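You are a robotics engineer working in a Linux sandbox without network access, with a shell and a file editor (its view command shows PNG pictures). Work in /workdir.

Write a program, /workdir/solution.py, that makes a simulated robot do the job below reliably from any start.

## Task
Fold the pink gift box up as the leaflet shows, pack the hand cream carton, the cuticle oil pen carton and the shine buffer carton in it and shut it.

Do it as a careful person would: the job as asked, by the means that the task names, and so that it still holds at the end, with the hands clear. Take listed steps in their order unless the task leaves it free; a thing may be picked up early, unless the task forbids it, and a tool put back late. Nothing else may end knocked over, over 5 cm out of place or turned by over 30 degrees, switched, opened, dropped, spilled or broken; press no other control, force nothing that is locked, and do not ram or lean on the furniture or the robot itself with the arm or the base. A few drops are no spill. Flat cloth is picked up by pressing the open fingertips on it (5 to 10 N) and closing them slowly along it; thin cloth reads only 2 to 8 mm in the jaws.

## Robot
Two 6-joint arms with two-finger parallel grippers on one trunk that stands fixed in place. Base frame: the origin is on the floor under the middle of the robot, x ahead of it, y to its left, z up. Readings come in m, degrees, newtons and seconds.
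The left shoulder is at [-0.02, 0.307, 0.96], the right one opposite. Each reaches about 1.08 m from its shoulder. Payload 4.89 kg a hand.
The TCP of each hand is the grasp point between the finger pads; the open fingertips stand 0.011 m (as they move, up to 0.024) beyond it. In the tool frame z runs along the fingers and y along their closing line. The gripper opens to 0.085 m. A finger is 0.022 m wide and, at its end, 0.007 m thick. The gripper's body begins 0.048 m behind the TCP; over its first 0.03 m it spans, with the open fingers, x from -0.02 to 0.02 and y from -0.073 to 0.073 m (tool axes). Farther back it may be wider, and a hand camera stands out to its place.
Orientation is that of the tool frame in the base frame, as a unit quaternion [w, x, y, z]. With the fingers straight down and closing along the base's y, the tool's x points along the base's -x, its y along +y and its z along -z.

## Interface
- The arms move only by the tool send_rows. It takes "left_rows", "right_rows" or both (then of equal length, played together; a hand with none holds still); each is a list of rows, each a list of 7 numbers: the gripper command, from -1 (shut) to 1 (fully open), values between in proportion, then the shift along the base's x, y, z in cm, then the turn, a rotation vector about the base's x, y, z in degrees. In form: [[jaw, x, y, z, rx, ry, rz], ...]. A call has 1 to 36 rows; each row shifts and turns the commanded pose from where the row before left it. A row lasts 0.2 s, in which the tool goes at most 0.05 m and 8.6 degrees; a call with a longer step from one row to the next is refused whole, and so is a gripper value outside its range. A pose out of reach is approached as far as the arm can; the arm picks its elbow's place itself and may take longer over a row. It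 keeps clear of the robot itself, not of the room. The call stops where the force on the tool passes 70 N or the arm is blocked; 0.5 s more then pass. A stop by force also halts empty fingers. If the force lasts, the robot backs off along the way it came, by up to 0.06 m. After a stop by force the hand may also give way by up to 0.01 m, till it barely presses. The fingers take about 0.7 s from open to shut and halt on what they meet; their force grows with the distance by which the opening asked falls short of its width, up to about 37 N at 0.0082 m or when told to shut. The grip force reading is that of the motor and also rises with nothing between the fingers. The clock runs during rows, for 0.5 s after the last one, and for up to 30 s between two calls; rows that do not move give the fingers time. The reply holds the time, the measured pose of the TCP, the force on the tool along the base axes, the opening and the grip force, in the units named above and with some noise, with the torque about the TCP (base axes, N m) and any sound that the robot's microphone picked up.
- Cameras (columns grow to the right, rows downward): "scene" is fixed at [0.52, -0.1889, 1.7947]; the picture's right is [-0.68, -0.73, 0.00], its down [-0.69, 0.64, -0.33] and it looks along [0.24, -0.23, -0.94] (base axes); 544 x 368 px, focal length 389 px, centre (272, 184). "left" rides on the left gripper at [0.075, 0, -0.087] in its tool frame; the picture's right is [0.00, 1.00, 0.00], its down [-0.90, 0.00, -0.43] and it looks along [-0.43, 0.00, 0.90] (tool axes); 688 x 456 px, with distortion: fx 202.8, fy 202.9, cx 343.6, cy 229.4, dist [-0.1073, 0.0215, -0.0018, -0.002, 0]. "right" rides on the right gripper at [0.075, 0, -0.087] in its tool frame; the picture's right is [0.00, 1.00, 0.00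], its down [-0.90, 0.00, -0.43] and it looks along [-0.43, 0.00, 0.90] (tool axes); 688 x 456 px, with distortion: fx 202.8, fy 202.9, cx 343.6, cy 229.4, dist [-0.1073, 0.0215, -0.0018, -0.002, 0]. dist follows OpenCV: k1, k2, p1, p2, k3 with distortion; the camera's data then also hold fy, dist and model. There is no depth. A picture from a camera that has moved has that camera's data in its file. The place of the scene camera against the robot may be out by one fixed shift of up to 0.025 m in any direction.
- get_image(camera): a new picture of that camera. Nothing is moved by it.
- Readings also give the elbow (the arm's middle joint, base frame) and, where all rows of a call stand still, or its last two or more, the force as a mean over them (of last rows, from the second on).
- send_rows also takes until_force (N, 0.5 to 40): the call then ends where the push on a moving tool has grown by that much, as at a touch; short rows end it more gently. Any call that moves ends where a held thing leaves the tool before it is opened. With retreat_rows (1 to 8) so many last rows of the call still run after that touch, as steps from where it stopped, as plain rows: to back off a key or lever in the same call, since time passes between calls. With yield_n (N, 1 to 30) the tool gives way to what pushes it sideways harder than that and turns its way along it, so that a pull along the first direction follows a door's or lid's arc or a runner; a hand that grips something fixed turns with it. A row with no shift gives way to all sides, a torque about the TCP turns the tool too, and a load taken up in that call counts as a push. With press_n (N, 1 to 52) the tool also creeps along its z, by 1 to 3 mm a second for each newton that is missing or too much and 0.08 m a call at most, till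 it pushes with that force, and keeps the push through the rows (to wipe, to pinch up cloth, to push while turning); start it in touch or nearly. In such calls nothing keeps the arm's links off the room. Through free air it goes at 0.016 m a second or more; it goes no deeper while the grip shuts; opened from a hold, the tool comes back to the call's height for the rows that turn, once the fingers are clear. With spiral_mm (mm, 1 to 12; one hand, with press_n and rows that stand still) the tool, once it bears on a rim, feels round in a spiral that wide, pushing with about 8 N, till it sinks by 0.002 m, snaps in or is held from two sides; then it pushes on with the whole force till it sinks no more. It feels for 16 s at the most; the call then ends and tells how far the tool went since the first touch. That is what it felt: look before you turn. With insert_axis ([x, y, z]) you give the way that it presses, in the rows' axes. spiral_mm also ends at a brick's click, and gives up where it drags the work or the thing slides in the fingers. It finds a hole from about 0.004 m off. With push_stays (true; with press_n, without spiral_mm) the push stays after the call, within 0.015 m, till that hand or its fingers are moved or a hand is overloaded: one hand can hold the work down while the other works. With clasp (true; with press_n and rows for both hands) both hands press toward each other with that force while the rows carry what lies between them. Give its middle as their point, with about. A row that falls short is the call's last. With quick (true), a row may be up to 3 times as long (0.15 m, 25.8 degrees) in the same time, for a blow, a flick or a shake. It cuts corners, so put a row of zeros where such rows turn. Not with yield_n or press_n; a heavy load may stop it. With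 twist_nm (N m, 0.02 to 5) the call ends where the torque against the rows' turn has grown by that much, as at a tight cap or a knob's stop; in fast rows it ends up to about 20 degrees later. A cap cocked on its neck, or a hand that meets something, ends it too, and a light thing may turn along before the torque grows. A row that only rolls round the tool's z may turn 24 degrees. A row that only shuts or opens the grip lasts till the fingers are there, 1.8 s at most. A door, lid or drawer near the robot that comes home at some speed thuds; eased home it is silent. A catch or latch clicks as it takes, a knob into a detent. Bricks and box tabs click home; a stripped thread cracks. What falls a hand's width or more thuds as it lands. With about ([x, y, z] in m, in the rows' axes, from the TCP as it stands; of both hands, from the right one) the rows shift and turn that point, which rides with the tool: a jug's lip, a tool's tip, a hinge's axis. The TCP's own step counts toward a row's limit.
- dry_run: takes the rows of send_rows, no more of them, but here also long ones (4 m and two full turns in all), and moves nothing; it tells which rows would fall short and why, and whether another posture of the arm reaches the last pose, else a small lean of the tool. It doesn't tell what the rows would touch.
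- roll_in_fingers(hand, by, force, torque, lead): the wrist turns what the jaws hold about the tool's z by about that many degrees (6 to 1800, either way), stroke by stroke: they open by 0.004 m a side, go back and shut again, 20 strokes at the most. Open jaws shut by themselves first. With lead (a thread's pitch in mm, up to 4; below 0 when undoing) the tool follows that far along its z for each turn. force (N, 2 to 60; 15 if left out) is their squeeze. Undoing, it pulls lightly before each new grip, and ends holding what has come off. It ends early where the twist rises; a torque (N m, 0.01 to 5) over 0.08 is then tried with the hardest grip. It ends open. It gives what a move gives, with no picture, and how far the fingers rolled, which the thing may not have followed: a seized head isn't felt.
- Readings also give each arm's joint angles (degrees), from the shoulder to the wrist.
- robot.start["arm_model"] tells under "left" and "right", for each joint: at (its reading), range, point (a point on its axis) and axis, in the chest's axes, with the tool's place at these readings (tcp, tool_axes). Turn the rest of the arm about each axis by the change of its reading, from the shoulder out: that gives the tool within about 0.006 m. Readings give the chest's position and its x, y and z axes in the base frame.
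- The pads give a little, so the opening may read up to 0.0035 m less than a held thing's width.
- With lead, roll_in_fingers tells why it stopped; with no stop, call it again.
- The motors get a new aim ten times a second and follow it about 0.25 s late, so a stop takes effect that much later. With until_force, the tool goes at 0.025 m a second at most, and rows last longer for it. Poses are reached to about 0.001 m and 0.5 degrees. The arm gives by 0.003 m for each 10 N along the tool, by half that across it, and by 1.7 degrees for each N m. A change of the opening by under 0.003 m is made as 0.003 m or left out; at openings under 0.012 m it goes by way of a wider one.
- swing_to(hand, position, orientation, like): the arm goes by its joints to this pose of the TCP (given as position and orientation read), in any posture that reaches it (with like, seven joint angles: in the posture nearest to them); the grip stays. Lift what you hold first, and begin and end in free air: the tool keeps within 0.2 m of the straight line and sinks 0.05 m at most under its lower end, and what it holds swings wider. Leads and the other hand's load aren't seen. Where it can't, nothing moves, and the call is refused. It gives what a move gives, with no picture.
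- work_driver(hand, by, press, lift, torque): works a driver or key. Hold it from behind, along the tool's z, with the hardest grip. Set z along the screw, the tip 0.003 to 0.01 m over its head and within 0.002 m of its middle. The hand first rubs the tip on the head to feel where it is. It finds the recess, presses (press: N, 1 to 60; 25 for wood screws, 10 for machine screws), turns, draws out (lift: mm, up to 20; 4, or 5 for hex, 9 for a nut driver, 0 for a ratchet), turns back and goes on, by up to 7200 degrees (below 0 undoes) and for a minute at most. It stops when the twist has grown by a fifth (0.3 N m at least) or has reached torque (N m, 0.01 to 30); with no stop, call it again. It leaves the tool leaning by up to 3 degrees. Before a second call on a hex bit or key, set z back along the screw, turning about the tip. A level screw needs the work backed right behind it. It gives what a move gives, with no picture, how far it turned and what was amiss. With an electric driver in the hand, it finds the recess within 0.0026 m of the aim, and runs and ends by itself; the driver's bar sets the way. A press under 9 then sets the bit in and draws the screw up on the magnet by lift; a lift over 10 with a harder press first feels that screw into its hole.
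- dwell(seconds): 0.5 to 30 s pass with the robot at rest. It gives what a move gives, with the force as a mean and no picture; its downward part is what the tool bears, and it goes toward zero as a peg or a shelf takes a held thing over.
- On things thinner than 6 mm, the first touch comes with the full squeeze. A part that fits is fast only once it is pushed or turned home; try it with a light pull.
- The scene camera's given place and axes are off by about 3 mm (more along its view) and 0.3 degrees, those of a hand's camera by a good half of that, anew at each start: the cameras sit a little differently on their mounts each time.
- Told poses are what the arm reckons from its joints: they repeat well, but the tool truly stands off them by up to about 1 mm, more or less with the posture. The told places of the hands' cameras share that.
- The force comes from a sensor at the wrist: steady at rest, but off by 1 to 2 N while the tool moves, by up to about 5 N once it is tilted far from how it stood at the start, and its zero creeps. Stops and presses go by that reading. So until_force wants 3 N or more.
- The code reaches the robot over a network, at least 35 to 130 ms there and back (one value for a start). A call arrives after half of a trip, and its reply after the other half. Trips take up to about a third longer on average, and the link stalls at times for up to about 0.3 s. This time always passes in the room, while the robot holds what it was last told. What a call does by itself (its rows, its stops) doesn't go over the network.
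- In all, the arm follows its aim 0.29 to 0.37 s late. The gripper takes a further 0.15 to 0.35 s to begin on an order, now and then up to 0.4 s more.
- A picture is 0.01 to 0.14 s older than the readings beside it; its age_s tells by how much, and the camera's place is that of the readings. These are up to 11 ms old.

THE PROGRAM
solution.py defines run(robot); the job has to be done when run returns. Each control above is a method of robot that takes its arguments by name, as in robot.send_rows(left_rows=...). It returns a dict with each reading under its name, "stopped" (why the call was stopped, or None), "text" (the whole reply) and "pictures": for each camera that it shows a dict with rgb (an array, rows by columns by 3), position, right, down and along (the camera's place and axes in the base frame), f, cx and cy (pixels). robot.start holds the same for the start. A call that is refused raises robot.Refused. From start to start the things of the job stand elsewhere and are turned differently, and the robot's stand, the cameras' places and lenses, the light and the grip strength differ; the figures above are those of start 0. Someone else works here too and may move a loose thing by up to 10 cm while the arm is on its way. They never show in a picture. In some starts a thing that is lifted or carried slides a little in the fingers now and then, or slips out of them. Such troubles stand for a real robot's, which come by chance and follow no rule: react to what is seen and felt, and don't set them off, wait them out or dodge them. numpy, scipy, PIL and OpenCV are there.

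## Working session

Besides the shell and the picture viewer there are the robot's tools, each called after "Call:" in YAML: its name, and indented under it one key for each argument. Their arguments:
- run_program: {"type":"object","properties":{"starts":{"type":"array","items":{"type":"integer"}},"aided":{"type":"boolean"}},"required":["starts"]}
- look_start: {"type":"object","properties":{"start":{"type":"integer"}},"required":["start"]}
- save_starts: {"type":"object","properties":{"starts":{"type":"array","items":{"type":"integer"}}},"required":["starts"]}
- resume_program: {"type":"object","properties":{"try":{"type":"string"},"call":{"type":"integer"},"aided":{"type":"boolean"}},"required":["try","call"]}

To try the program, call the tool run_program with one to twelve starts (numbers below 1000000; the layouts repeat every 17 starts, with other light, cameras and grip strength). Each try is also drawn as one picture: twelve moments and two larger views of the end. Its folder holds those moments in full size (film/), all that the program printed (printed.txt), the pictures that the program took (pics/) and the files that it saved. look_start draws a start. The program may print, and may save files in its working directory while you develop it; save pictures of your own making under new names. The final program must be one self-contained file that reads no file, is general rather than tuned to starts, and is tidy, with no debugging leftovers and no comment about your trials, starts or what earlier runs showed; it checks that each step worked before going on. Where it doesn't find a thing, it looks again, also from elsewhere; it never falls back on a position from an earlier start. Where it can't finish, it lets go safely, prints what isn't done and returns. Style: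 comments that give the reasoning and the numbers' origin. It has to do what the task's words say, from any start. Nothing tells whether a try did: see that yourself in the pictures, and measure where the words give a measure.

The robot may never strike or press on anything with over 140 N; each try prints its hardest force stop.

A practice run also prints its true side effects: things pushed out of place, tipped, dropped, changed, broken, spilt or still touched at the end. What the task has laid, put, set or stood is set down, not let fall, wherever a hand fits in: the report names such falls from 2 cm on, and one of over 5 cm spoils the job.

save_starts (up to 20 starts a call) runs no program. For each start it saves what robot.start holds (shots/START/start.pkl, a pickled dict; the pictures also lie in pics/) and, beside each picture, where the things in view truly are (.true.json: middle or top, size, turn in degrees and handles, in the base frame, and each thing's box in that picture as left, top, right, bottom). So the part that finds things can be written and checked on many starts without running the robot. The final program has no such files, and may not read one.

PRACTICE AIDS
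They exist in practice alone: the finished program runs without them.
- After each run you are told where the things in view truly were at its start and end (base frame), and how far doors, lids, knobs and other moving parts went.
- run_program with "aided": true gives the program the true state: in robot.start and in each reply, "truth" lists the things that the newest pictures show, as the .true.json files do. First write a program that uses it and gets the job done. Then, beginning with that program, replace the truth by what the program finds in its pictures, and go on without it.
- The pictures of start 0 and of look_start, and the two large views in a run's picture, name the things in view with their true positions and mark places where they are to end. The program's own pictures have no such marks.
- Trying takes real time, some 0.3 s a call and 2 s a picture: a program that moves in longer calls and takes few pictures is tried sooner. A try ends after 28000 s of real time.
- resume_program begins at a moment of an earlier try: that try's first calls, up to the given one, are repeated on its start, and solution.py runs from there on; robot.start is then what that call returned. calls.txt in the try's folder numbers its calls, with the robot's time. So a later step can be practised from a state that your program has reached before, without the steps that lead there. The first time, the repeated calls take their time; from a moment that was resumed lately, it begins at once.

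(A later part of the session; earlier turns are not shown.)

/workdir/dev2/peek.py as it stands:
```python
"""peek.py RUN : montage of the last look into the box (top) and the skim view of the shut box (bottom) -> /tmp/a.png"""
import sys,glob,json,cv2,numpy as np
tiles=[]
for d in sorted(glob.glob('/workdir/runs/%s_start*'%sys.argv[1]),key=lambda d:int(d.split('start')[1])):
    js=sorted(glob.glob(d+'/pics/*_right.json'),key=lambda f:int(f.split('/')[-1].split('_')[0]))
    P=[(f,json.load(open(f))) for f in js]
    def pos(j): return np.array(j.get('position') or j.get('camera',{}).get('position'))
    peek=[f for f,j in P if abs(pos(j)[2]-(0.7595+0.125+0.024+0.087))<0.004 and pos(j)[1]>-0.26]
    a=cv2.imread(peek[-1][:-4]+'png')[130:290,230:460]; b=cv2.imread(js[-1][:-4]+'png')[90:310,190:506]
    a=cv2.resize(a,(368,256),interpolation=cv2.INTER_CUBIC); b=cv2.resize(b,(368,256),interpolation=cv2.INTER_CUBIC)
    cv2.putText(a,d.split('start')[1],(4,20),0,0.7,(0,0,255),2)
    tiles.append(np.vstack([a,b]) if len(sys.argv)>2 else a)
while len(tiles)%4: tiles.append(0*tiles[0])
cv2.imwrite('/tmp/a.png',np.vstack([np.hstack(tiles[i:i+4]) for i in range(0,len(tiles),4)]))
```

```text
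truly, at the start (base frame, m): pink gift box middle [0.811, -0.283, 0.759], turned -128.0 degrees; hand cream carton middle [0.857, 0.02, 0.767], turned -158.0 degrees; pink gift box inside top [0.814, -0.285, 0.761], turned -128.0 degrees; cuticle oil pen carton middle [0.919, -0.598, 0.766], turned 143.0 degrees; shine buffer carton middle [0.767, -0.677, 0.764], turned 1.0 degrees; pink gift box right inner wall middle [0.697, -0.43, 0.759], turned to -0.0 degrees (shut 90.0, open 0.0); pink gift box right wall top middle [0.717, -0.404, 0.759], turned to -0.0 degrees (shut 90.0, open 0.0); pink gift box right front ear middle [0.681, -0.318, 0.759], turned to -0.0 degrees (shut 90.0, open 0.0); pink gift box right outer wall middle [0.738, -0.377, 0.759], turned to -0.0 degrees (shut 90.0, open 0.0)
truly, at the end (base frame, m): pink gift box right wall top middle [0.732, -0.239, 0.821], turned to 85.0 degrees (shut 90.0, open 0.0); pink gift box left wall top middle [0.724, -0.069, 0.821], turned to 84.2 degrees (shut 90.0, open 0.0); pink gift box right outer wall middle [0.732, -0.243, 0.79], turned to 89.6 degrees (shut 90.0, open 0.0); pink gift box right inner wall middle [0.732, -0.235, 0.791], turned to 94.3 degrees (shut 90.0, open 0.0); pink gift box right lid wing middle [0.733, -0.228, 0.796], turned to 97.5 degrees (shut 90.0, open 0.0); pink gift box left outer wall middle [0.724, -0.066, 0.79], turned to 89.6 degrees (shut 90.0, open 0.0); pink gift box left inner wall middle [0.725, -0.073, 0.792], turned to 95.1 degrees (shut 90.0, open 0.0); pink gift box left lid wing middle [0.726, -0.08, 0.796], turned to 98.2 degrees (shut 90.0, open 0.0); gift board middle [0.851, -0.28, 0.754], turned -90.0 degrees; pink gift box lid middle [0.729,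 -0.154, 0.818], turned to 91.5 degrees (shut 90.0, open 0.0); pink gift box back wall middle [0.779, -0.152, 0.79], turned to 91.1 degrees (shut 90.0, open 0.0); pink gift box front wall middle [0.676, -0.156, 0.79], turned to 89.3 degrees (shut 90.0, open 0.0); gift box leaflet middle [1.18, -0.398, 0.883], turned -91.0 degrees
truly, parts that move: pink gift box right inner wall turns from 90 (shut) to 0 (open) degrees: -0 at the start, -0 to 102.7 on the way, 94.3 at the end; pink gift box right wall top turns from 90 (shut) to 0 (open) degrees: -0 at the start, -0 to 85 on the way, 85 at the end; pink gift box right front ear turns from 90 (shut) to 0 (open) degrees: -0 at the start, -18.7 to 90 on the way, 89.4 at the end; pink gift box right outer wall turns from 90 (shut) to 0 (open) degrees: -0 at the start, -0 to 90.4 on the way, 89.6 at the end; pink gift box right back ear turns from 90 (shut) to 0 (open) degrees: 0 at the start, -27.8 to 90 on the way, 89.5 at the end; pink gift box back wall turns from 90 (shut) to 0 (open) degrees: -0 at the start, -0.3 to 148.1 on the way, 91.1 at the end; pink gift box right lid wing turns from 90 (shut) to 0 (open) degrees: 0 at the start, 0 to 171.7 on the way, 97.5 at the end; pink gift box front wall turns from 90 (shut) to 0 (open) degrees: 0 at the start, -3 to 144.8 on the way, 89.3 at the end
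The box is folded, packed and shut.

start 3411: the program ran to its end; ended at 932 s after 389 calls; force stops 0; side effects: none; picture: runs/062_start3411/film.png
truly, at the start (base frame, m): pink gift box middle [0.815, -0.225, 0.759], turned -91.0 degrees; hand cream carton middle [0.754, 0.127, 0.767], turned -80.0 degrees; pink gift box inside top [0.819, -0.225, 0.761], turned -91.0 degrees; cuticle oil pen carton middle [0.717, -0.549, 0.766], turned -33.0 degrees; shine buffer carton middle [0.924, -0.575, 0.766], turned 6.0 degrees; pink gift box left front ear middle [0.736, -0.116, 0.759], turned to -0.0 degrees (shut 90.0, open 0.0); pink gift box left inner wall middle [0.818, -0.039, 0.759], turned to -0.0 degrees (shut 90.0, open 0.0); pink gift box left wall top middle [0.818, -0.072, 0.759], turned to -0.0 degrees (shut 90.0, open 0.0); pink gift box left outer wall middle [0.817, -0.106, 0.759], turned to 0.0 degrees (shut 90.0, open 0.0); pink gift box right front ear middle [0.733, -0.331, 0.759], turned to -0.0 degrees (shut 90.0, open 0.0); pink gift box front wall middle [0.733, -0.224, 0.759], turned to 0.0 degrees (shut 90.0, open 0.0); pink gift box right inner wall middle [0.812, -0.411, 0.759], turned to -0.0 degrees (shut 90.0, open 0.0); pink gift box right wall top middle [0.812, -0.378, 0.759], turned to -0.0 degrees (shut 90.0, open 0.0)
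truly, at the end (base frame, m): pink gift box middle [0.778, -0.154, 0.759], turned -88.0 degrees; pink gift box right wall top middle [0.782, -0.239, 0.821], turned to 87.1 degrees (shut 90.0, open 0.0); pink gift box left wall top middle [0.775, -0.068, 0.821], turned to 84.6 degrees (shut 90.0, open 0.0); pink gift box right outer wall middle [0.782, -0.242, 0.79], turned to 89.5 degrees (shut 90.0, open 0.0); pink gift box right inner wall middle [0.781, -0.235, 0.791], turned to 92.3 degrees (shut 90.0, open 0.0); pink gift box right lid wing middle [0.782, -0.227, 0.796], turned to 98.2 degrees (shut 90.0, open 0.0); pink gift box left outer wall middle [0.775, -0.065, 0.79], turned to 89.6 degrees (shut 90.0, open 0.0); pink gift box left inner wall middle [0.775, -0.072, 0.791], turned to 94.7 degrees (shut 90.0, open 0.0); pink gift box left lid wing middle [0.777, -0.079, 0.796], turned to 96.4 degrees (shut 90.0, open 0.0); pink gift box lid middle [0.779, -0.154, 0.818], turned to 91.5 degrees (shut 90.0, open 0.0); gift board middle [0.896, -0.227, 0.754], turned -91.0 degrees; pink gift box back wall middle [0.829, -0.151, 0.79], turned to 91.1 degrees (shut 90.0, open 0.0); pink gift box front wall middle [0.726, -0.156, 0.79], turned to 89.3 degrees (shut 90.0, open 0.0)
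truly, parts that move: pink gift box left front ear turns from 90 (shut) to 0 (open) degrees: -0 at the start, -18.8 to 90 on the way, 89.8 at the end; pink gift box left inner wall turns from 90 (shut) to 0 (open) degrees: -0 at the start, -0 to 110.6 on the way, 94.7 at the end; pink gift box left wall top turns from 90 (shut) to 0 (open) degrees: -0 at the start, -0.3 to 85.3 on the way, 84.6 at the end; pink gift box left outer wall turns from 90 (shut) to 0 (open) degrees: 0 at the start, -0.8 to 90.4 on the way, 89.6 at the end; pink gift box right front ear turns from 90 (shut) to 0 (open) degrees: -0 at the start, -18.8 to 90 on the way, 89.4 at the end; pink gift box front wall turns from 90 (shut) to 0 (open) degrees: 0 at the start, -3 to 144.8 on the way, 89.3 at the end; pink gift box right inner wall turns from 90 (shut) to 0 (open) degrees: -0 at the start, -0 to 110.4 on the way, 92.3 at the end; pink gift box right wall top turns from 90 (shut) to 0 (open) degrees: -0 at the start, -0 to 88 on the way, 87.1 at the end
The box is folded, packed and shut.

start 3412: the program ran to its end; ended at 1018 s after 442 calls; force stops 0; side effects: none; picture: runs/062_start3412/film.png
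truly, at the start (base frame, m): pink gift box middle [0.759, -0.323, 0.759], turned -112.0 degrees; hand cream carton middle [0.74, 0.034, 0.767], turned 150.0 degrees; pink gift box inside top [0.762, -0.325, 0.761], turned -112.0 degrees; cuticle oil pen carton middle [0.806, -0.596, 0.766], turned -176.0 degrees; shine buffer carton middle [0.898, -0.682, 0.766], turned -49.0 degrees; pink gift box right inner wall middle [0.69, -0.496, 0.759], turned to -0.0 degrees (shut 90.0, open 0.0); pink gift box right wall top middle [0.702, -0.465, 0.759], turned to -0.0 degrees (shut 90.0, open 0.0); pink gift box right front ear middle [0.644, -0.393, 0.759], turned to -0.0 degrees (shut 90.0, open 0.0); pink gift box right outer wall middle [0.715, -0.434, 0.759], turned to 0.0 degrees (shut 90.0, open 0.0); pink gift box left front ear middle [0.724, -0.194, 0.759], turned to -0.0 degrees (shut 90.0, open 0.0); pink gift box right back ear middle [0.794, -0.453, 0.759], turned to 0.0 degrees (shut 90.0, open 0.0); pink gift box front wall middle [0.683, -0.293, 0.759], turned to 0.0 degrees (shut 90.0, open 0.0); pink gift box left inner wall middle [0.827, -0.151, 0.759], turned to -0.0 degrees (shut 90.0, open 0.0); pink gift box left wall top middle [0.815, -0.181, 0.759], turned to -0.0 degrees (shut 90.0, open 0.0); pink gift box left outer wall middle [0.803, -0.213, 0.759], turned to 0.0 degrees (shut 90.0, open 0.0); pink gift box right lid wing middle [0.873, -0.476, 0.759], turned to 0.0 degrees (shut 90.0, open 0.0)
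truly, at the end (base frame, m): pink gift box right wall top middle [0.736, -0.24, 0.821], turned to 84.3 degrees (shut 90.0, open 0.0); pink gift box left wall top middle [0.718, -0.071, 0.821], turned to 82.9 degrees (shut 90.0, open 0.0); pink gift box right outer wall middle [0.737, -0.244, 0.79], turned to 89.6 degrees (shut 90.0, open 0.0); pink gift box right inner wall middle [0.736, -0.236, 0.792], turned to 95.0 degrees (shut 90.0, open 0.0); pink gift box right lid wing middle [0.736, -0.23, 0.796], turned to 96.2 degrees (shut 90.0, open 0.0); pink gift box left outer wall middle [0.718, -0.068, 0.79], turned to 89.6 degrees (shut 90.0, open 0.0); gift board middle [0.839, -0.298, 0.754], turned -89.0 degrees; pink gift box left inner wall middle [0.718, -0.075, 0.792], turned to 96.3 degrees (shut 90.0, open 0.0); pink gift box left lid wing middle [0.721, -0.081, 0.796], turned to 96.2 degrees (shut 90.0, open 0.0); pink gift box lid middle [0.728, -0.156, 0.818], turned to 91.5 degrees (shut 90.0, open 0.0); pink gift box back wall middle [0.778, -0.15, 0.79], turned to 91.1 degrees (shut 90.0, open 0.0); pink gift box front wall middle [0.676, -0.161, 0.79], turned to 89.3 degrees (shut 90.0, open 0.0); pink gift box tuck flap middle [0.679, -0.161, 0.789], turned to 88.1 degrees (shut 90.0, open 0.0)
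truly, parts that move: pink gift box right inner wall turns from 90 (shut) to 0 (open) degrees: -0 at the start, -0 to 105.5 on the way, 95 at the end; pink gift box right wall top turns from 90 (shut) to 0 (open) degrees: -0 at the start, -0 to 84.3 on the way, 84.3 at the end; pink gift box right front ear turns from 90 (shut) to 0 (open) degrees: -0 at the start, -13.3 to 90 on the way, 89.4 at the end; pink gift box right outer wall turns from 90 (shut) to 0 (open) degrees: 0 at the start, 0 to 90.4 on the way, 89.6 at the end; pink gift box left front ear turns from 90 (shut) to 0 (open) degrees: -0 at the start, -13.3 to 90 on the way, 90 at the end; pink gift box right back ear turns from 90 (shut) to 0 (open) degrees: 0 at the start, -27.8 to 90 on the way, 89.4 at the end; pink gift box front wall turns from 90 (shut) to 0 (open) degrees: 0 at the start, -3.2 to 142.8 on the way, 89.3 at the end; pink gift box left inner wall turns from 90 (shut) to 0 (open) degrees: -0 at the start, -0 to 109.8 on the way, 96.3 at the end
Trying to pack the shine buffer carton: the right hand did not get to its place: stopped in row 5 (right hand): the held thing left the tool; the commanded pose is now the measured one.
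The box is folded, packed and shut.

start 3414: the program ran to its end; ended at 887 s after 365 calls; force stops 0; side effects: none; picture: runs/062_start3414/film.png
truly, at the start (base frame, m): pink gift box middle [0.824, -0.277, 0.759], turned -75.0 degrees; hand cream carton middle [0.823, 0.087, 0.767], turned 172.0 degrees; pink gift box inside top [0.828, -0.276, 0.761], turned -75.0 degrees; cuticle oil pen carton middle [0.917, -0.594, 0.766], turned 3.0 degrees; shine buffer carton middle [0.769, -0.566, 0.766], turned 156.0 degrees; pink gift box left inner wall middle [0.776, -0.097, 0.759], turned to -0.0 degrees (shut 90.0, open 0.0); pink gift box left front ear middle [0.718, -0.194, 0.759], turned to -0.0 degrees (shut 90.0, open 0.0); pink gift box left wall top middle [0.785, -0.129, 0.759], turned to -0.0 degrees (shut 90.0, open 0.0); pink gift box right front ear middle [0.774, -0.401, 0.759], turned to -0.0 degrees (shut 90.0, open 0.0); pink gift box left outer wall middle [0.793, -0.162, 0.759], turned to 0.0 degrees (shut 90.0, open 0.0); pink gift box front wall middle [0.745, -0.298, 0.759], turned to 0.0 degrees (shut 90.0, open 0.0); pink gift box left back ear middle [0.874, -0.152, 0.759], turned to 0.0 degrees (shut 90.0, open 0.0); pink gift box right outer wall middle [0.854, -0.392, 0.759], turned to 0.0 degrees (shut 90.0, open 0.0); pink gift box right wall top middle [0.863, -0.425, 0.759], turned to -0.0 degrees (shut 90.0, open 0.0)
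truly, at the end (base frame, m): pink gift box right wall top middle [0.779, -0.251, 0.821], turned to 81.3 degrees (shut 90.0, open 0.0); pink gift box left wall top middle [0.769, -0.081, 0.821], turned to 87.6 degrees (shut 90.0, open 0.0); pink gift box right outer wall middle [0.779, -0.255, 0.79], turned to 89.6 degrees (shut 90.0, open 0.0); pink gift box right lid wing middle [0.78, -0.241, 0.796], turned to 94.3 degrees (shut 90.0, open 0.0); pink gift box right inner wall middle [0.779, -0.248, 0.792], turned to 97.9 degrees (shut 90.0, open 0.0); pink gift box left outer wall middle [0.769, -0.078, 0.79], turned to 89.5 degrees (shut 90.0, open 0.0); pink gift box left inner wall middle [0.77, -0.085, 0.791], turned to 91.7 degrees (shut 90.0, open 0.0); pink gift box left lid wing middle [0.771, -0.092, 0.796], turned to 96.1 degrees (shut 90.0, open 0.0); pink gift box lid middle [0.775, -0.166, 0.818], turned to 91.5 degrees (shut 90.0, open 0.0); gift board middle [0.897, -0.231, 0.754], turned -89.0 degrees; pink gift box back wall middle [0.825, -0.163, 0.79], turned to 91.1 degrees (shut 90.0, open 0.0); pink gift box front wall middle [0.722, -0.169, 0.79], turned to 89.3 degrees (shut 90.0, open 0.0)
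truly, parts that move: pink gift box left inner wall turns from 90 (shut) to 0 (open) degrees: -0 at the start, -0 to 110 on the way, 91.7 at the end; pink gift box left front ear turns from 90 (shut) to 0 (open) degrees: -0 at the start, -14.9 to 90 on the way, 90 at the end; pink gift box left wall top turns from 90 (shut) to 0 (open) degrees: -0 at the start, -0.3 to 88.5 on the way, 87.6 at the end; pink gift box right front ear turns from 90 (shut) to 0 (open) degrees: -0 at the start, -14.9 to 90 on the way, 89.5 at the end; pink gift box left outer wall turns from 90 (shut) to 0 (open) degrees: 0 at the start, 0 to 90.4 on the way, 89.5 at the end; pink gift box front wall turns from 90 (shut) to 0 (open) degrees: 0 at the start, -3 to 143.6 on the way, 89.3 at the end; pink gift box left back ear turns from 90 (shut) to 0 (open) degrees: 0 at the start, -27.8 to 90 on the way, 90 at the end; pink gift box right outer wall turns from 90 (shut) to 0 (open) degrees: 0 at the start, 0 to 90.4 on the way, 89.6 at the end
The box is folded, packed and shut.

start 5104: the program ran to its end; ended at 1056 s after 448 calls; force stops 0; side effects: none; picture: runs/062_start5104/film.png
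truly, at the start (base frame, m): pink gift box middle [0.786, -0.369, 0.759], turned -118.0 degrees; hand cream carton middle [0.661, -0.069, 0.767], turned 73.0 degrees; pink gift box inside top [0.789, -0.371, 0.761], turned -118.0 degrees; cuticle oil pen carton middle [0.679, -0.71, 0.766], turned -116.0 degrees; shine buffer carton middle [0.794, -0.724, 0.766], turned -140.0 degrees; pink gift box right inner wall middle [0.699, -0.534, 0.759], turned to -0.0 degrees (shut 90.0, open 0.0); pink gift box right wall top middle [0.715, -0.505, 0.759], turned to -0.0 degrees (shut 90.0, open 0.0); pink gift box right front ear middle [0.665, -0.427, 0.759], turned to -0.0 degrees (shut 90.0, open 0.0); pink gift box right outer wall middle [0.73, -0.475, 0.759], turned to 0.0 degrees (shut 90.0, open 0.0); pink gift box right back ear middle [0.807, -0.502, 0.759], turned to 0.0 degrees (shut 90.0, open 0.0)
truly, at the end (base frame, m): pink gift box left wall top middle [0.721, -0.067, 0.821], turned to 84.3 degrees (shut 90.0, open 0.0); pink gift box right wall top middle [0.721, -0.237, 0.82], turned to 94.0 degrees (shut 90.0, open 0.0); gift board middle [0.846, -0.351, 0.754], turned -90.0 degrees; pink gift box left outer wall middle [0.721, -0.063, 0.79], turned to 89.6 degrees (shut 90.0, open 0.0); pink gift box left inner wall middle [0.721, -0.07, 0.792], turned to 95.0 degrees (shut 90.0, open 0.0); pink gift box left lid wing middle [0.723, -0.078, 0.796], turned to 97.4 degrees (shut 90.0, open 0.0); pink gift box right outer wall middle [0.721, -0.24, 0.79], turned to 89.6 degrees (shut 90.0, open 0.0); pink gift box right lid wing middle [0.722, -0.226, 0.796], turned to 96.7 degrees (shut 90.0, open 0.0); pink gift box right inner wall middle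 [0.721, -0.233, 0.79], turned to 85.3 degrees (shut 90.0, open 0.0); pink gift box lid middle [0.722, -0.152, 0.818], turned to 91.5 degrees (shut 90.0, open 0.0); pink gift box front wall middle [0.669, -0.152, 0.79], turned to 89.3 degrees (shut 90.0, open 0.0); pink gift box tuck flap middle [0.672, -0.152, 0.789], turned to 88.1 degrees (shut 90.0, open 0.0); pink gift box back wall middle [0.772, -0.152, 0.79], turned to 91.1 degrees (shut 90.0, open 0.0); gift box leaflet middle [1.195, -0.408, 0.883], turned -96.0 degrees
truly, parts that move: pink gift box right inner wall turns from 90 (shut) to 0 (open) degrees: -0 at the start, -0 to 101.1 on the way, 85.3 at the end; pink gift box right wall top turns from 90 (shut) to 0 (open) degrees: -0 at the start, -0 to 94.9 on the way, 94 at the end; pink gift box right front ear turns from 90 (shut) to 0 (open) degrees: -0 at the start, -19.1 to 90 on the way, 89.4 at the end; pink gift box right outer wall turns from 90 (shut) to 0 (open) degrees: 0 at the start, 0 to 90.4 on the way, 89.6 at the end; pink gift box right back ear turns from 90 (shut) to 0 (open) degrees: 0 at the start, -23.7 to 89.7 on the way, 89.4 at the end; pink gift box back wall turns from 90 (shut) to 0 (open) degrees: -0 at the start, -0.3 to 146.3 on the way, 91.1 at the end; pink gift box front wall turns from 90 (shut) to 0 (open) degrees: 0 at the start, -2.8 to 144.9 on the way, 89.3 at the end; pink gift box lid turns from 90 (shut) to 0 (open) degrees: -0 at the start, -32.2 to 91.5 on the way, 91.5 at the end
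The box is folded, packed and shut.

start 5107: the program ran to its end; ended at 961 s after 403 calls; force stops 0; side effects: none; picture: runs/062_start5107/film.png
truly, at the start (base frame, m): pink gift box middle [0.794, -0.209, 0.759], turned -133.0 degrees; hand cream carton middle [0.684, 0.059, 0.767], turned 123.0 degrees; pink gift box inside top [0.797, -0.211, 0.761], turned -133.0 degrees; cuticle oil pen carton middle [0.71, -0.63, 0.766], turned 178.0 degrees; shine buffer carton middle [0.853, -0.658, 0.766], turned 98.0 degrees; pink gift box front wall middle [0.734, -0.153, 0.759], turned to 0.0 degrees (shut 90.0, open 0.0); pink gift box right inner wall middle [0.667, -0.344, 0.759], turned to -0.0 degrees (shut 90.0, open 0.0); pink gift box right front ear middle [0.662, -0.232, 0.759], turned to -0.0 degrees (shut 90.0, open 0.0); pink gift box left front ear middle [0.809, -0.075, 0.759], turned to -0.0 degrees (shut 90.0, open 0.0); pink gift box right wall top middle [0.689, -0.32, 0.759], turned to -0.0 degrees (shut 90.0, open 0.0); pink gift box right outer wall middle [0.712, -0.295, 0.759], turned to 0.0 degrees (shut 90.0, open 0.0); pink gift box left outer wall middle [0.875, -0.122, 0.759], turned to 0.0 degrees (shut 90.0, open 0.0); pink gift box right back ear middle [0.779, -0.342, 0.759], turned to 0.0 degrees (shut 90.0, open 0.0); pink gift box left wall top middle [0.899, -0.097, 0.759], turned to -0.0 degrees (shut 90.0, open 0.0)
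truly, at the end (base frame, m): pink gift box left wall top middle [0.73, -0.049, 0.821], turned to 81.9 degrees (shut 90.0, open 0.0); pink gift box right wall top middle [0.732, -0.219, 0.821], turned to 86.3 degrees (shut 90.0, open 0.0); pink gift box left outer wall middle [0.73, -0.045, 0.79], turned to 89.6 degrees (shut 90.0, open 0.0); pink gift box left inner wall middle [0.73, -0.052, 0.792], turned to 97.4 degrees (shut 90.0, open 0.0); pink gift box left lid wing middle [0.732, -0.059, 0.796], turned to 97.0 degrees (shut 90.0, open 0.0); pink gift box right outer wall middle [0.732, -0.222, 0.79], turned to 89.6 degrees (shut 90.0, open 0.0); gift board middle [0.844, -0.294, 0.754], turned -91.0 degrees; pink gift box right inner wall middle [0.732, -0.215, 0.791], turned to 93.0 degrees (shut 90.0, open 0.0); pink gift box right lid wing middle [0.733, -0.208, 0.796], turned to 96.2 degrees (shut 90.0, open 0.0); pink gift box lid middle [0.731, -0.134, 0.818], turned to 91.5 degrees (shut 90.0, open 0.0); pink gift box front wall middle [0.679, -0.134, 0.79], turned to 89.3 degrees (shut 90.0, open 0.0); pink gift box tuck flap middle [0.682, -0.134, 0.789], turned to 88.1 degrees (shut 90.0, open 0.0); pink gift box back wall middle [0.782, -0.133, 0.79], turned to 91.1 degrees (shut 90.0, open 0.0); gift box leaflet middle [1.186, -0.311, 0.883], turned -88.0 degrees
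truly, parts that move: pink gift box front wall turns from 90 (shut) to 0 (open) degrees: 0 at the start, -3 to 142.2 on the way, 89.3 at the end; pink gift box right inner wall turns from 90 (shut) to 0 (open) degrees: -0 at the start, -0 to 108.5 on the way, 93 at the end; pink gift box right front ear turns from 90 (shut) to 0 (open) degrees: -0 at the start, -12.1 to 90 on the way, 89.4 at the end; pink gift box left front ear turns from 90 (shut) to 0 (open) degrees: -0 at the start, -12.1 to 90 on the way, 89.7 at the end; pink gift box right wall top turns from 90 (shut) to 0 (open) degrees: -0 at the start, -0 to 87.2 on the way, 86.3 at the end; pink gift box right outer wall turns from 90 (shut) to 0 (open) degrees: 0 at the start, 0 to 90.4 on the way, 89.6 at the end; pink gift box left outer wall turns from 90 (shut) to 0 (open) degrees: 0 at the start, -0.1 to 90.4 on the way, 89.6 at the end; pink gift box right back ear turns from 90 (shut) to 0 (open) degrees: 0 at the start, -27.8 to 90 on the way, 89.4 at the end
The box is folded, packed and shut.

start 5113: the program ran to its end; ended at 922 s after 391 calls; force stops 0; side effects: none; picture: runs/062_start5113/film.png
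truly, at the start (base frame, m): pink gift box middle [0.809, -0.313, 0.759], turned -89.0 degrees; hand cream carton middle [0.836, 0.038, 0.767], turned -27.0 degrees; pink gift box inside top [0.813, -0.313, 0.761], turned -89.0 degrees; cuticle oil pen carton middle [0.855, -0.587, 0.766], turned 173.0 degrees; shine buffer carton middle [0.975, -0.558, 0.766], turned -138.0 degrees; pink gift box right front ear middle [0.73, -0.422, 0.759], turned to -0.0 degrees (shut 90.0, open 0.0)
truly, at the end (base frame, m): pink gift box left wall top middle [0.764, -0.063, 0.821], turned to 87.4 degrees (shut 90.0, open 0.0); pink gift box right wall top middle [0.767, -0.233, 0.821], turned to 80.9 degrees (shut 90.0, open 0.0); pink gift box left outer wall middle [0.764, -0.06, 0.79], turned to 89.5 degrees (shut 90.0, open 0.0); pink gift box right outer wall middle [0.767, -0.237, 0.79], turned to 89.6 degrees (shut 90.0, open 0.0); pink gift box left inner wall middle [0.764, -0.067, 0.791], turned to 91.9 degrees (shut 90.0, open 0.0); pink gift box left lid wing middle [0.766, -0.074, 0.796], turned to 95.9 degrees (shut 90.0, open 0.0); gift board middle [0.89, -0.312, 0.754], turned -89.0 degrees; pink gift box right inner wall middle [0.767, -0.23, 0.792], turned to 98.4 degrees (shut 90.0, open 0.0); pink gift box right lid wing middle [0.768, -0.223, 0.796], turned to 96.2 degrees (shut 90.0, open 0.0); pink gift box lid middle [0.766, -0.148, 0.818], turned to 91.5 degrees (shut 90.0, open 0.0); pink gift box front wall middle [0.714, -0.149, 0.79], turned to 89.3 degrees (shut 90.0, open 0.0); pink gift box tuck flap middle [0.717, -0.149, 0.789], turned to 88.1 degrees (shut 90.0, open 0.0); pink gift box back wall middle [0.817, -0.147, 0.79], turned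 to 91.1 degrees (shut 90.0, open 0.0)
truly, parts that move: pink gift box right front ear turns from 90 (shut) to 0 (open) degrees: -0 at the start, -16.2 to 90 on the way, 89.5 at the end; pink gift box right outer wall turns from 90 (shut) to 0 (open) degrees: 0 at the start, 0 to 90.4 on the way, 89.6 at the end; pink gift box right back ear turns from 90 (shut) to 0 (open) degrees: 0 at the start, -27.8 to 90 on the way, 89.5 at the end; pink gift box right wall top turns from 90 (shut) to 0 (open) degrees: -0 at the start, -0 to 81 on the way, 80.9 at the end; pink gift box back wall turns from 90 (shut) to 0 (open) degrees: -0 at the start, -0.4 to 148.3 on the way, 91.1 at the end; pink gift box right inner wall turns from 90 (shut) to 0 (open) degrees: -0 at the start, -0 to 99.7 on the way, 98.4 at the end; pink gift box front wall turns from 90 (shut) to 0 (open) degrees: 0 at the start, -3.1 to 143.8 on the way, 89.3 at the end; pink gift box right lid wing turns from 90 (shut) to 0 (open) degrees: 0 at the start, 0 to 172 on the way, 96.2 at the end
The box is folded, packed and shut.

start 5116: the program ran to its end; ended at 1005 s after 424 calls; force stops 0; side effects: none; picture: runs/062_start5116/film.png
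truly, at the start (base frame, m): pink gift box middle [0.825, -0.271, 0.759], turned 21.0 degrees; hand cream carton middle [0.711, 0.099, 0.766], turned 143.0 degrees; pink gift box inside top [0.824, -0.267, 0.761], turned 21.0 degrees; cuticle oil pen carton middle [0.849, -0.711, 0.761], turned -4.0 degrees; shine buffer carton middle [0.719, -0.571, 0.766], turned 120.0 degrees; pink gift box left inner wall middle [0.652, -0.339, 0.759], turned to -0.0 degrees (shut 90.0, open 0.0); pink gift box tuck flap middle [0.738, -0.048, 0.759], turned to -0.0 degrees (shut 90.0, open 0.0); pink gift box left wall top middle [0.683, -0.327, 0.759], turned to -0.0 degrees (shut 90.0, open 0.0); pink gift box left lid wing middle [0.673, -0.156, 0.759], turned to 0.0 degrees (shut 90.0, open 0.0); pink gift box left front ear middle [0.754, -0.385, 0.759], turned to -0.0 degrees (shut 90.0, open 0.0); pink gift box left outer wall middle [0.714, -0.314, 0.759], turned to -0.0 degrees (shut 90.0, open 0.0); pink gift box lid middle [0.766, -0.12, 0.759], turned to -0.0 degrees (shut 90.0, open 0.0); pink gift box left back ear middle [0.696, -0.235, 0.759], turned to 0.0 degrees (shut 90.0, open 0.0); pink gift box right lid wing middle [0.858, -0.083, 0.759], turned to 0.0 degrees (shut 90.0, open 0.0); pink gift box back wall middle [0.795, -0.194, 0.759], turned to -0.0 degrees (shut 90.0, open 0.0)
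truly, at the end (base frame, m): pink gift box middle [0.736, -0.146, 0.759], turned -88.0 degrees; pink gift box right wall top middle [0.739, -0.232, 0.821], turned to 81.6 degrees (shut 90.0, open 0.0); pink gift box left wall top middle [0.733, -0.061, 0.82], turned to 94.0 degrees (shut 90.0, open 0.0); pink gift box right outer wall middle [0.739, -0.235, 0.79], turned to 89.6 degrees (shut 90.0, open 0.0); pink gift box left outer wall middle [0.733, -0.058, 0.79], turned to 89.6 degrees (shut 90.0, open 0.0); pink gift box right inner wall middle [0.739, -0.228, 0.792], turned to 97.6 degrees (shut 90.0, open 0.0); pink gift box right lid wing middle [0.74, -0.22, 0.796], turned to 98.9 degrees (shut 90.0, open 0.0); pink gift box left lid wing middle [0.735, -0.073, 0.796], turned to 99.2 degrees (shut 90.0, open 0.0); pink gift box left inner wall middle [0.733, -0.065, 0.79], turned to 85.3 degrees (shut 90.0, open 0.0); gift board middle [0.846, -0.3, 0.754], turned -90.0 degrees; pink gift box lid middle [0.737, -0.146, 0.818], turned to 91.5 degrees (shut 90.0, open 0.0); pink gift box front wall middle [0.684, -0.148, 0.79], turned to 89.3 degrees (shut 90.0, open 0.0); pink gift box back wall middle [0.787, -0.145, 0.79], turned to 91.1 degrees (shut 90.0, open 0.0); gift box leaflet middle [1.189, -0.37, 0.883], turned -95.0 degrees
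truly, parts that move: pink gift box left inner wall turns from 90 (shut) to 0 (open) degrees: -0 at the start, -1 to 110.1 on the way, 85.3 at the end; pink gift box tuck flap turns from 90 (shut) to 0 (open) degrees: -0 at the start, -0 to 102 on the way, 88.1 at the end; pink gift box left wall top turns from 90 (shut) to 0 (open) degrees: -0 at the start, -0.7 to 94.7 on the way, 94 at the end; pink gift box left lid wing turns from 90 (shut) to 0 (open) degrees: 0 at the start, 0 to 171.8 on the way, 99.2 at the end; pink gift box left front ear turns from 90 (shut) to 0 (open) degrees: -0 at the start, -13.3 to 89.9 on the way, 89.5 at the end; pink gift box left outer wall turns from 90 (shut) to 0 (open) degrees: -0 at the start, -0 to 90.4 on the way, 89.6 at the end; pink gift box lid turns from 90 (shut) to 0 (open) degrees: -0 at the start, -31.3 to 91.5 on the way, 91.5 at the end; pink gift box left back ear turns from 90 (shut) to 0 (open) degrees: 0 at the start, -27.8 to 89.9 on the way, 89.4 at the end
The box is folded, packed and shut.

start 5110: the program ran to its end; ended at 911 s after 380 calls; force stops 0; side effects: none; picture: runs/062_start5110/film.png
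truly, at the start (base frame, m): pink gift box middle [0.734, -0.215, 0.759], turned -91.0 degrees; hand cream carton middle [0.786, 0.14, 0.767], turned 76.0 degrees; pink gift box inside top [0.738, -0.215, 0.761], turned -91.0 degrees; cuticle oil pen carton middle [0.742, -0.612, 0.766], turned 35.0 degrees; shine buffer carton middle [0.876, -0.611, 0.766], turned -82.0 degrees; pink gift box left front ear middle [0.655, -0.107, 0.759], turned to -0.0 degrees (shut 90.0, open 0.0); pink gift box left inner wall middle [0.737, -0.029, 0.759], turned to -0.0 degrees (shut 90.0, open 0.0); pink gift box left wall top middle [0.737, -0.062, 0.759], turned to -0.0 degrees (shut 90.0, open 0.0); pink gift box left outer wall middle [0.736, -0.096, 0.759], turned to 0.0 degrees (shut 90.0, open 0.0); pink gift box right inner wall middle [0.732, -0.401, 0.759], turned to -0.0 degrees (shut 90.0, open 0.0); pink gift box right front ear middle [0.652, -0.322, 0.759], turned to -0.0 degrees (shut 90.0, open 0.0); pink gift box right wall top middle [0.732, -0.368, 0.759], turned to -0.0 degrees (shut 90.0, open 0.0); pink gift box front wall middle [0.653, -0.214, 0.759], turned to 0.0 degrees (shut 90.0, open 0.0); pink gift box right outer wall middle [0.733, -0.334, 0.759], turned to 0.0 degrees (shut 90.0, open 0.0); pink gift box left back ear middle [0.816, -0.109, 0.759], turned to 0.0 degrees (shut 90.0, open 0.0)
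truly, at the end (base frame, m): pink gift box left wall top middle [0.723, -0.054, 0.821], turned to 87.2 degrees (shut 90.0, open 0.0); pink gift box right wall top middle [0.73, -0.224, 0.821], turned to 80.3 degrees (shut 90.0, open 0.0); pink gift box left outer wall middle [0.723, -0.051, 0.79], turned to 89.5 degrees (shut 90.0, open 0.0); pink gift box left inner wall middle [0.724, -0.058, 0.791], turned to 92.1 degrees (shut 90.0, open 0.0); pink gift box left lid wing middle [0.725, -0.065, 0.796], turned to 97.0 degrees (shut 90.0, open 0.0); pink gift box right outer wall middle [0.73, -0.228, 0.79], turned to 89.6 degrees (shut 90.0, open 0.0); pink gift box right inner wall middle [0.73, -0.22, 0.792], turned to 98.9 degrees (shut 90.0, open 0.0); pink gift box right lid wing middle [0.731, -0.213, 0.796], turned to 98.5 degrees (shut 90.0, open 0.0); gift board middle [0.845, -0.249, 0.754], turned -90.0 degrees; pink gift box lid middle [0.727, -0.139, 0.818], turned to 91.5 degrees (shut 90.0, open 0.0); pink gift box front wall middle [0.675, -0.141, 0.79], turned to 89.3 degrees (shut 90.0, open 0.0); pink gift box back wall middle [0.778, -0.137, 0.79], turned to 91.1 degrees (shut 90.0, open 0.0)
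truly, parts that move: pink gift box left front ear turns from 90 (shut) to 0 (open) degrees: -0 at the start, -17.4 to 90 on the way, 90 at the end; pink gift box left inner wall turns from 90 (shut) to 0 (open) degrees: -0 at the start, -0 to 106.9 on the way, 92.1 at the end; pink gift box left wall top turns from 90 (shut) to 0 (open) degrees: -0 at the start, -0.3 to 88.3 on the way, 87.2 at the end; pink gift box left outer wall turns from 90 (shut) to 0 (open) degrees: 0 at the start, -0.1 to 90.4 on the way, 89.5 at the end; pink gift box right inner wall turns from 90 (shut) to 0 (open) degrees: -0 at the start, -0 to 100.3 on the way, 98.9 at the end; pink gift box right front ear turns from 90 (shut) to 0 (open) degrees: -0 at the start, -17.4 to 90 on the way, 89.5 at the end; pink gift box right wall top turns from 90 (shut) to 0 (open) degrees: -0 at the start, -0 to 80.3 on the way, 80.3 at the end; pink gift box front wall turns from 90 (shut) to 0 (open) degrees: 0 at the start, -3.4 to 144.3 on the way, 89.3 at the end
The box is folded, packed and shut.
```

```bash
cd /workdir; cmp solution.py runs/062_start3401/solution.py && echo "solution.py is the tested file"; python3 dev2/peek.py 062
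```

```text
solution.py is the tested file
```

View /tmp/a.png

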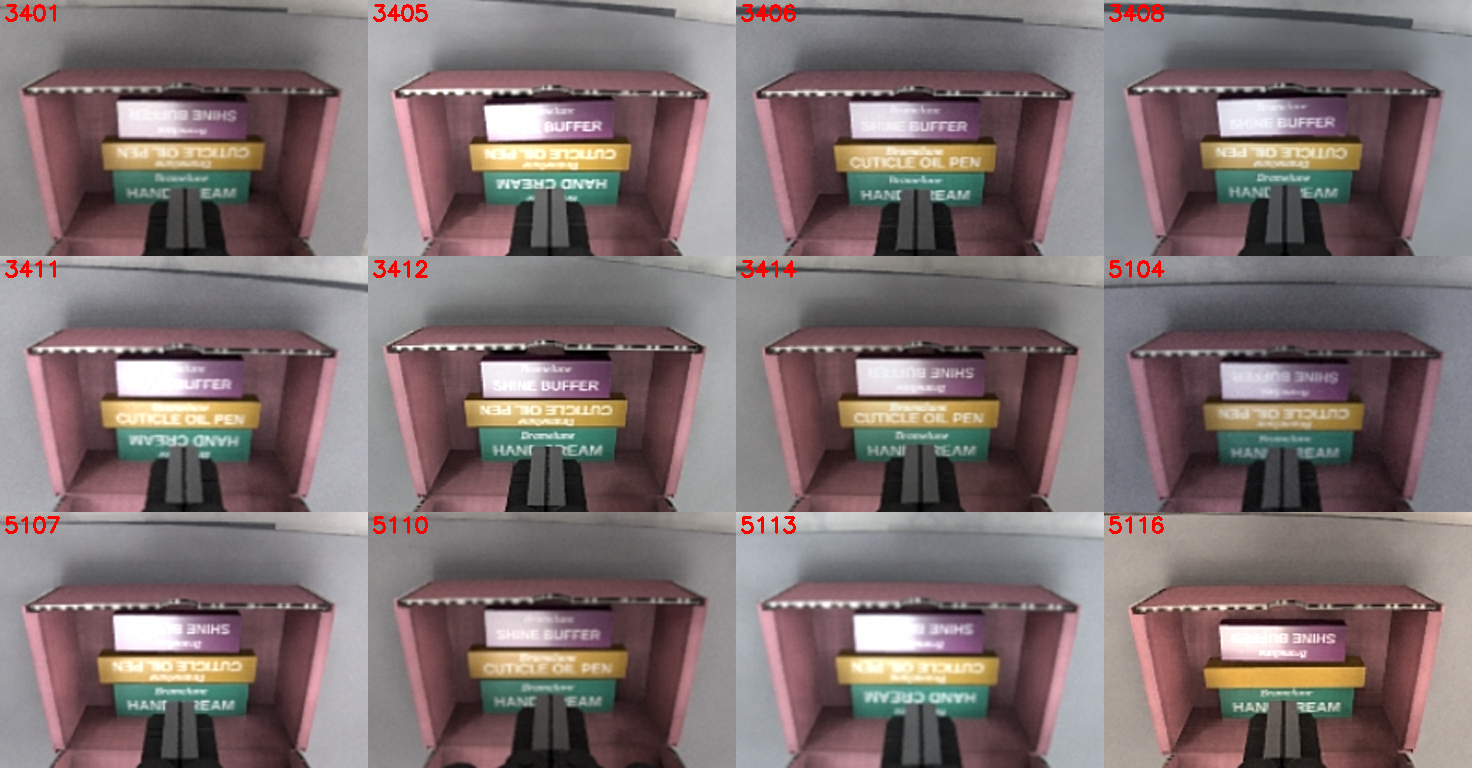

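View /workdir/runs/062_start3405/film.png

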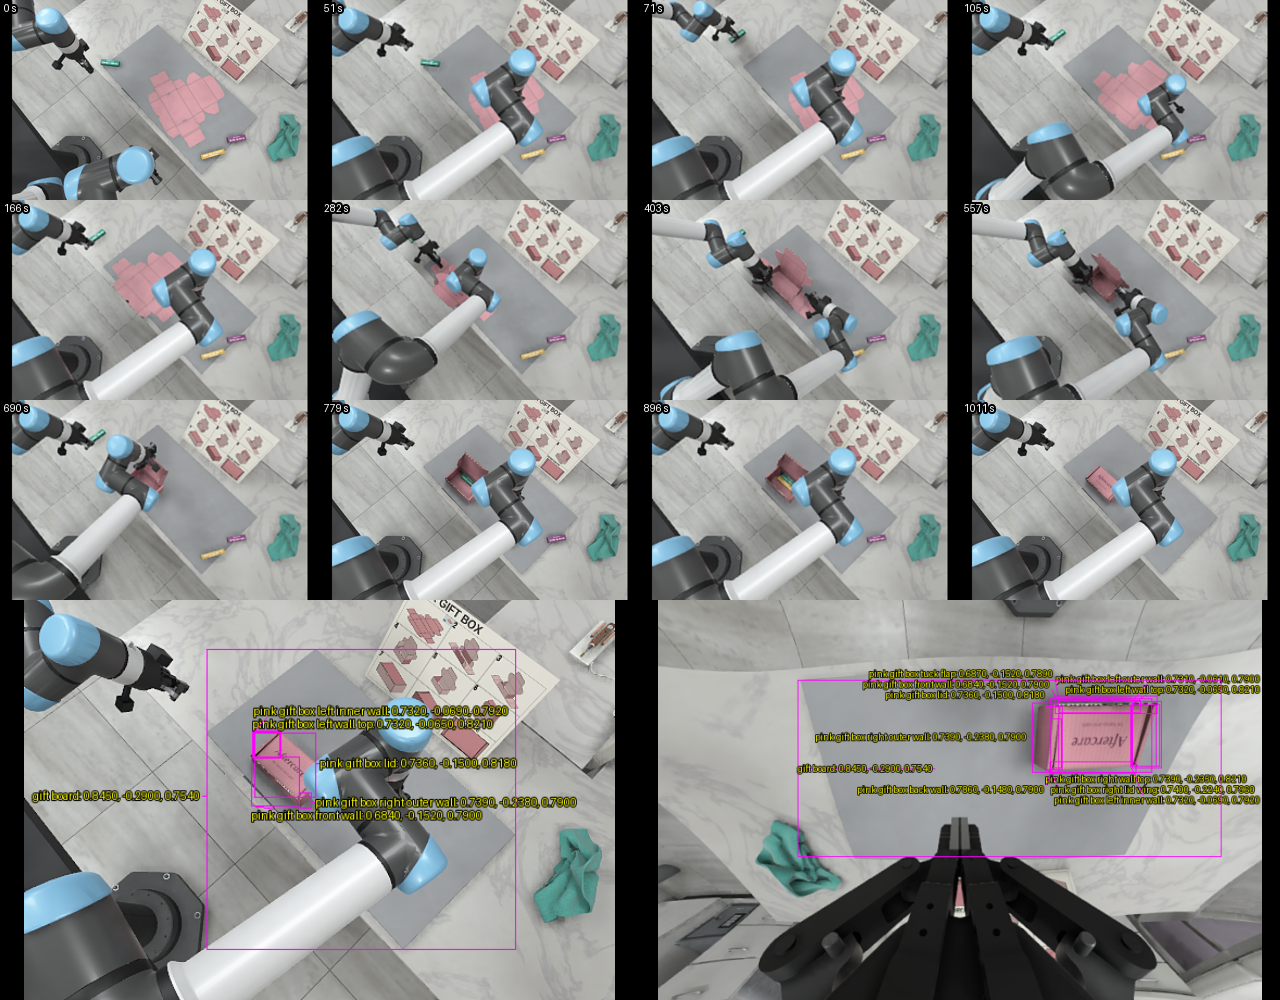

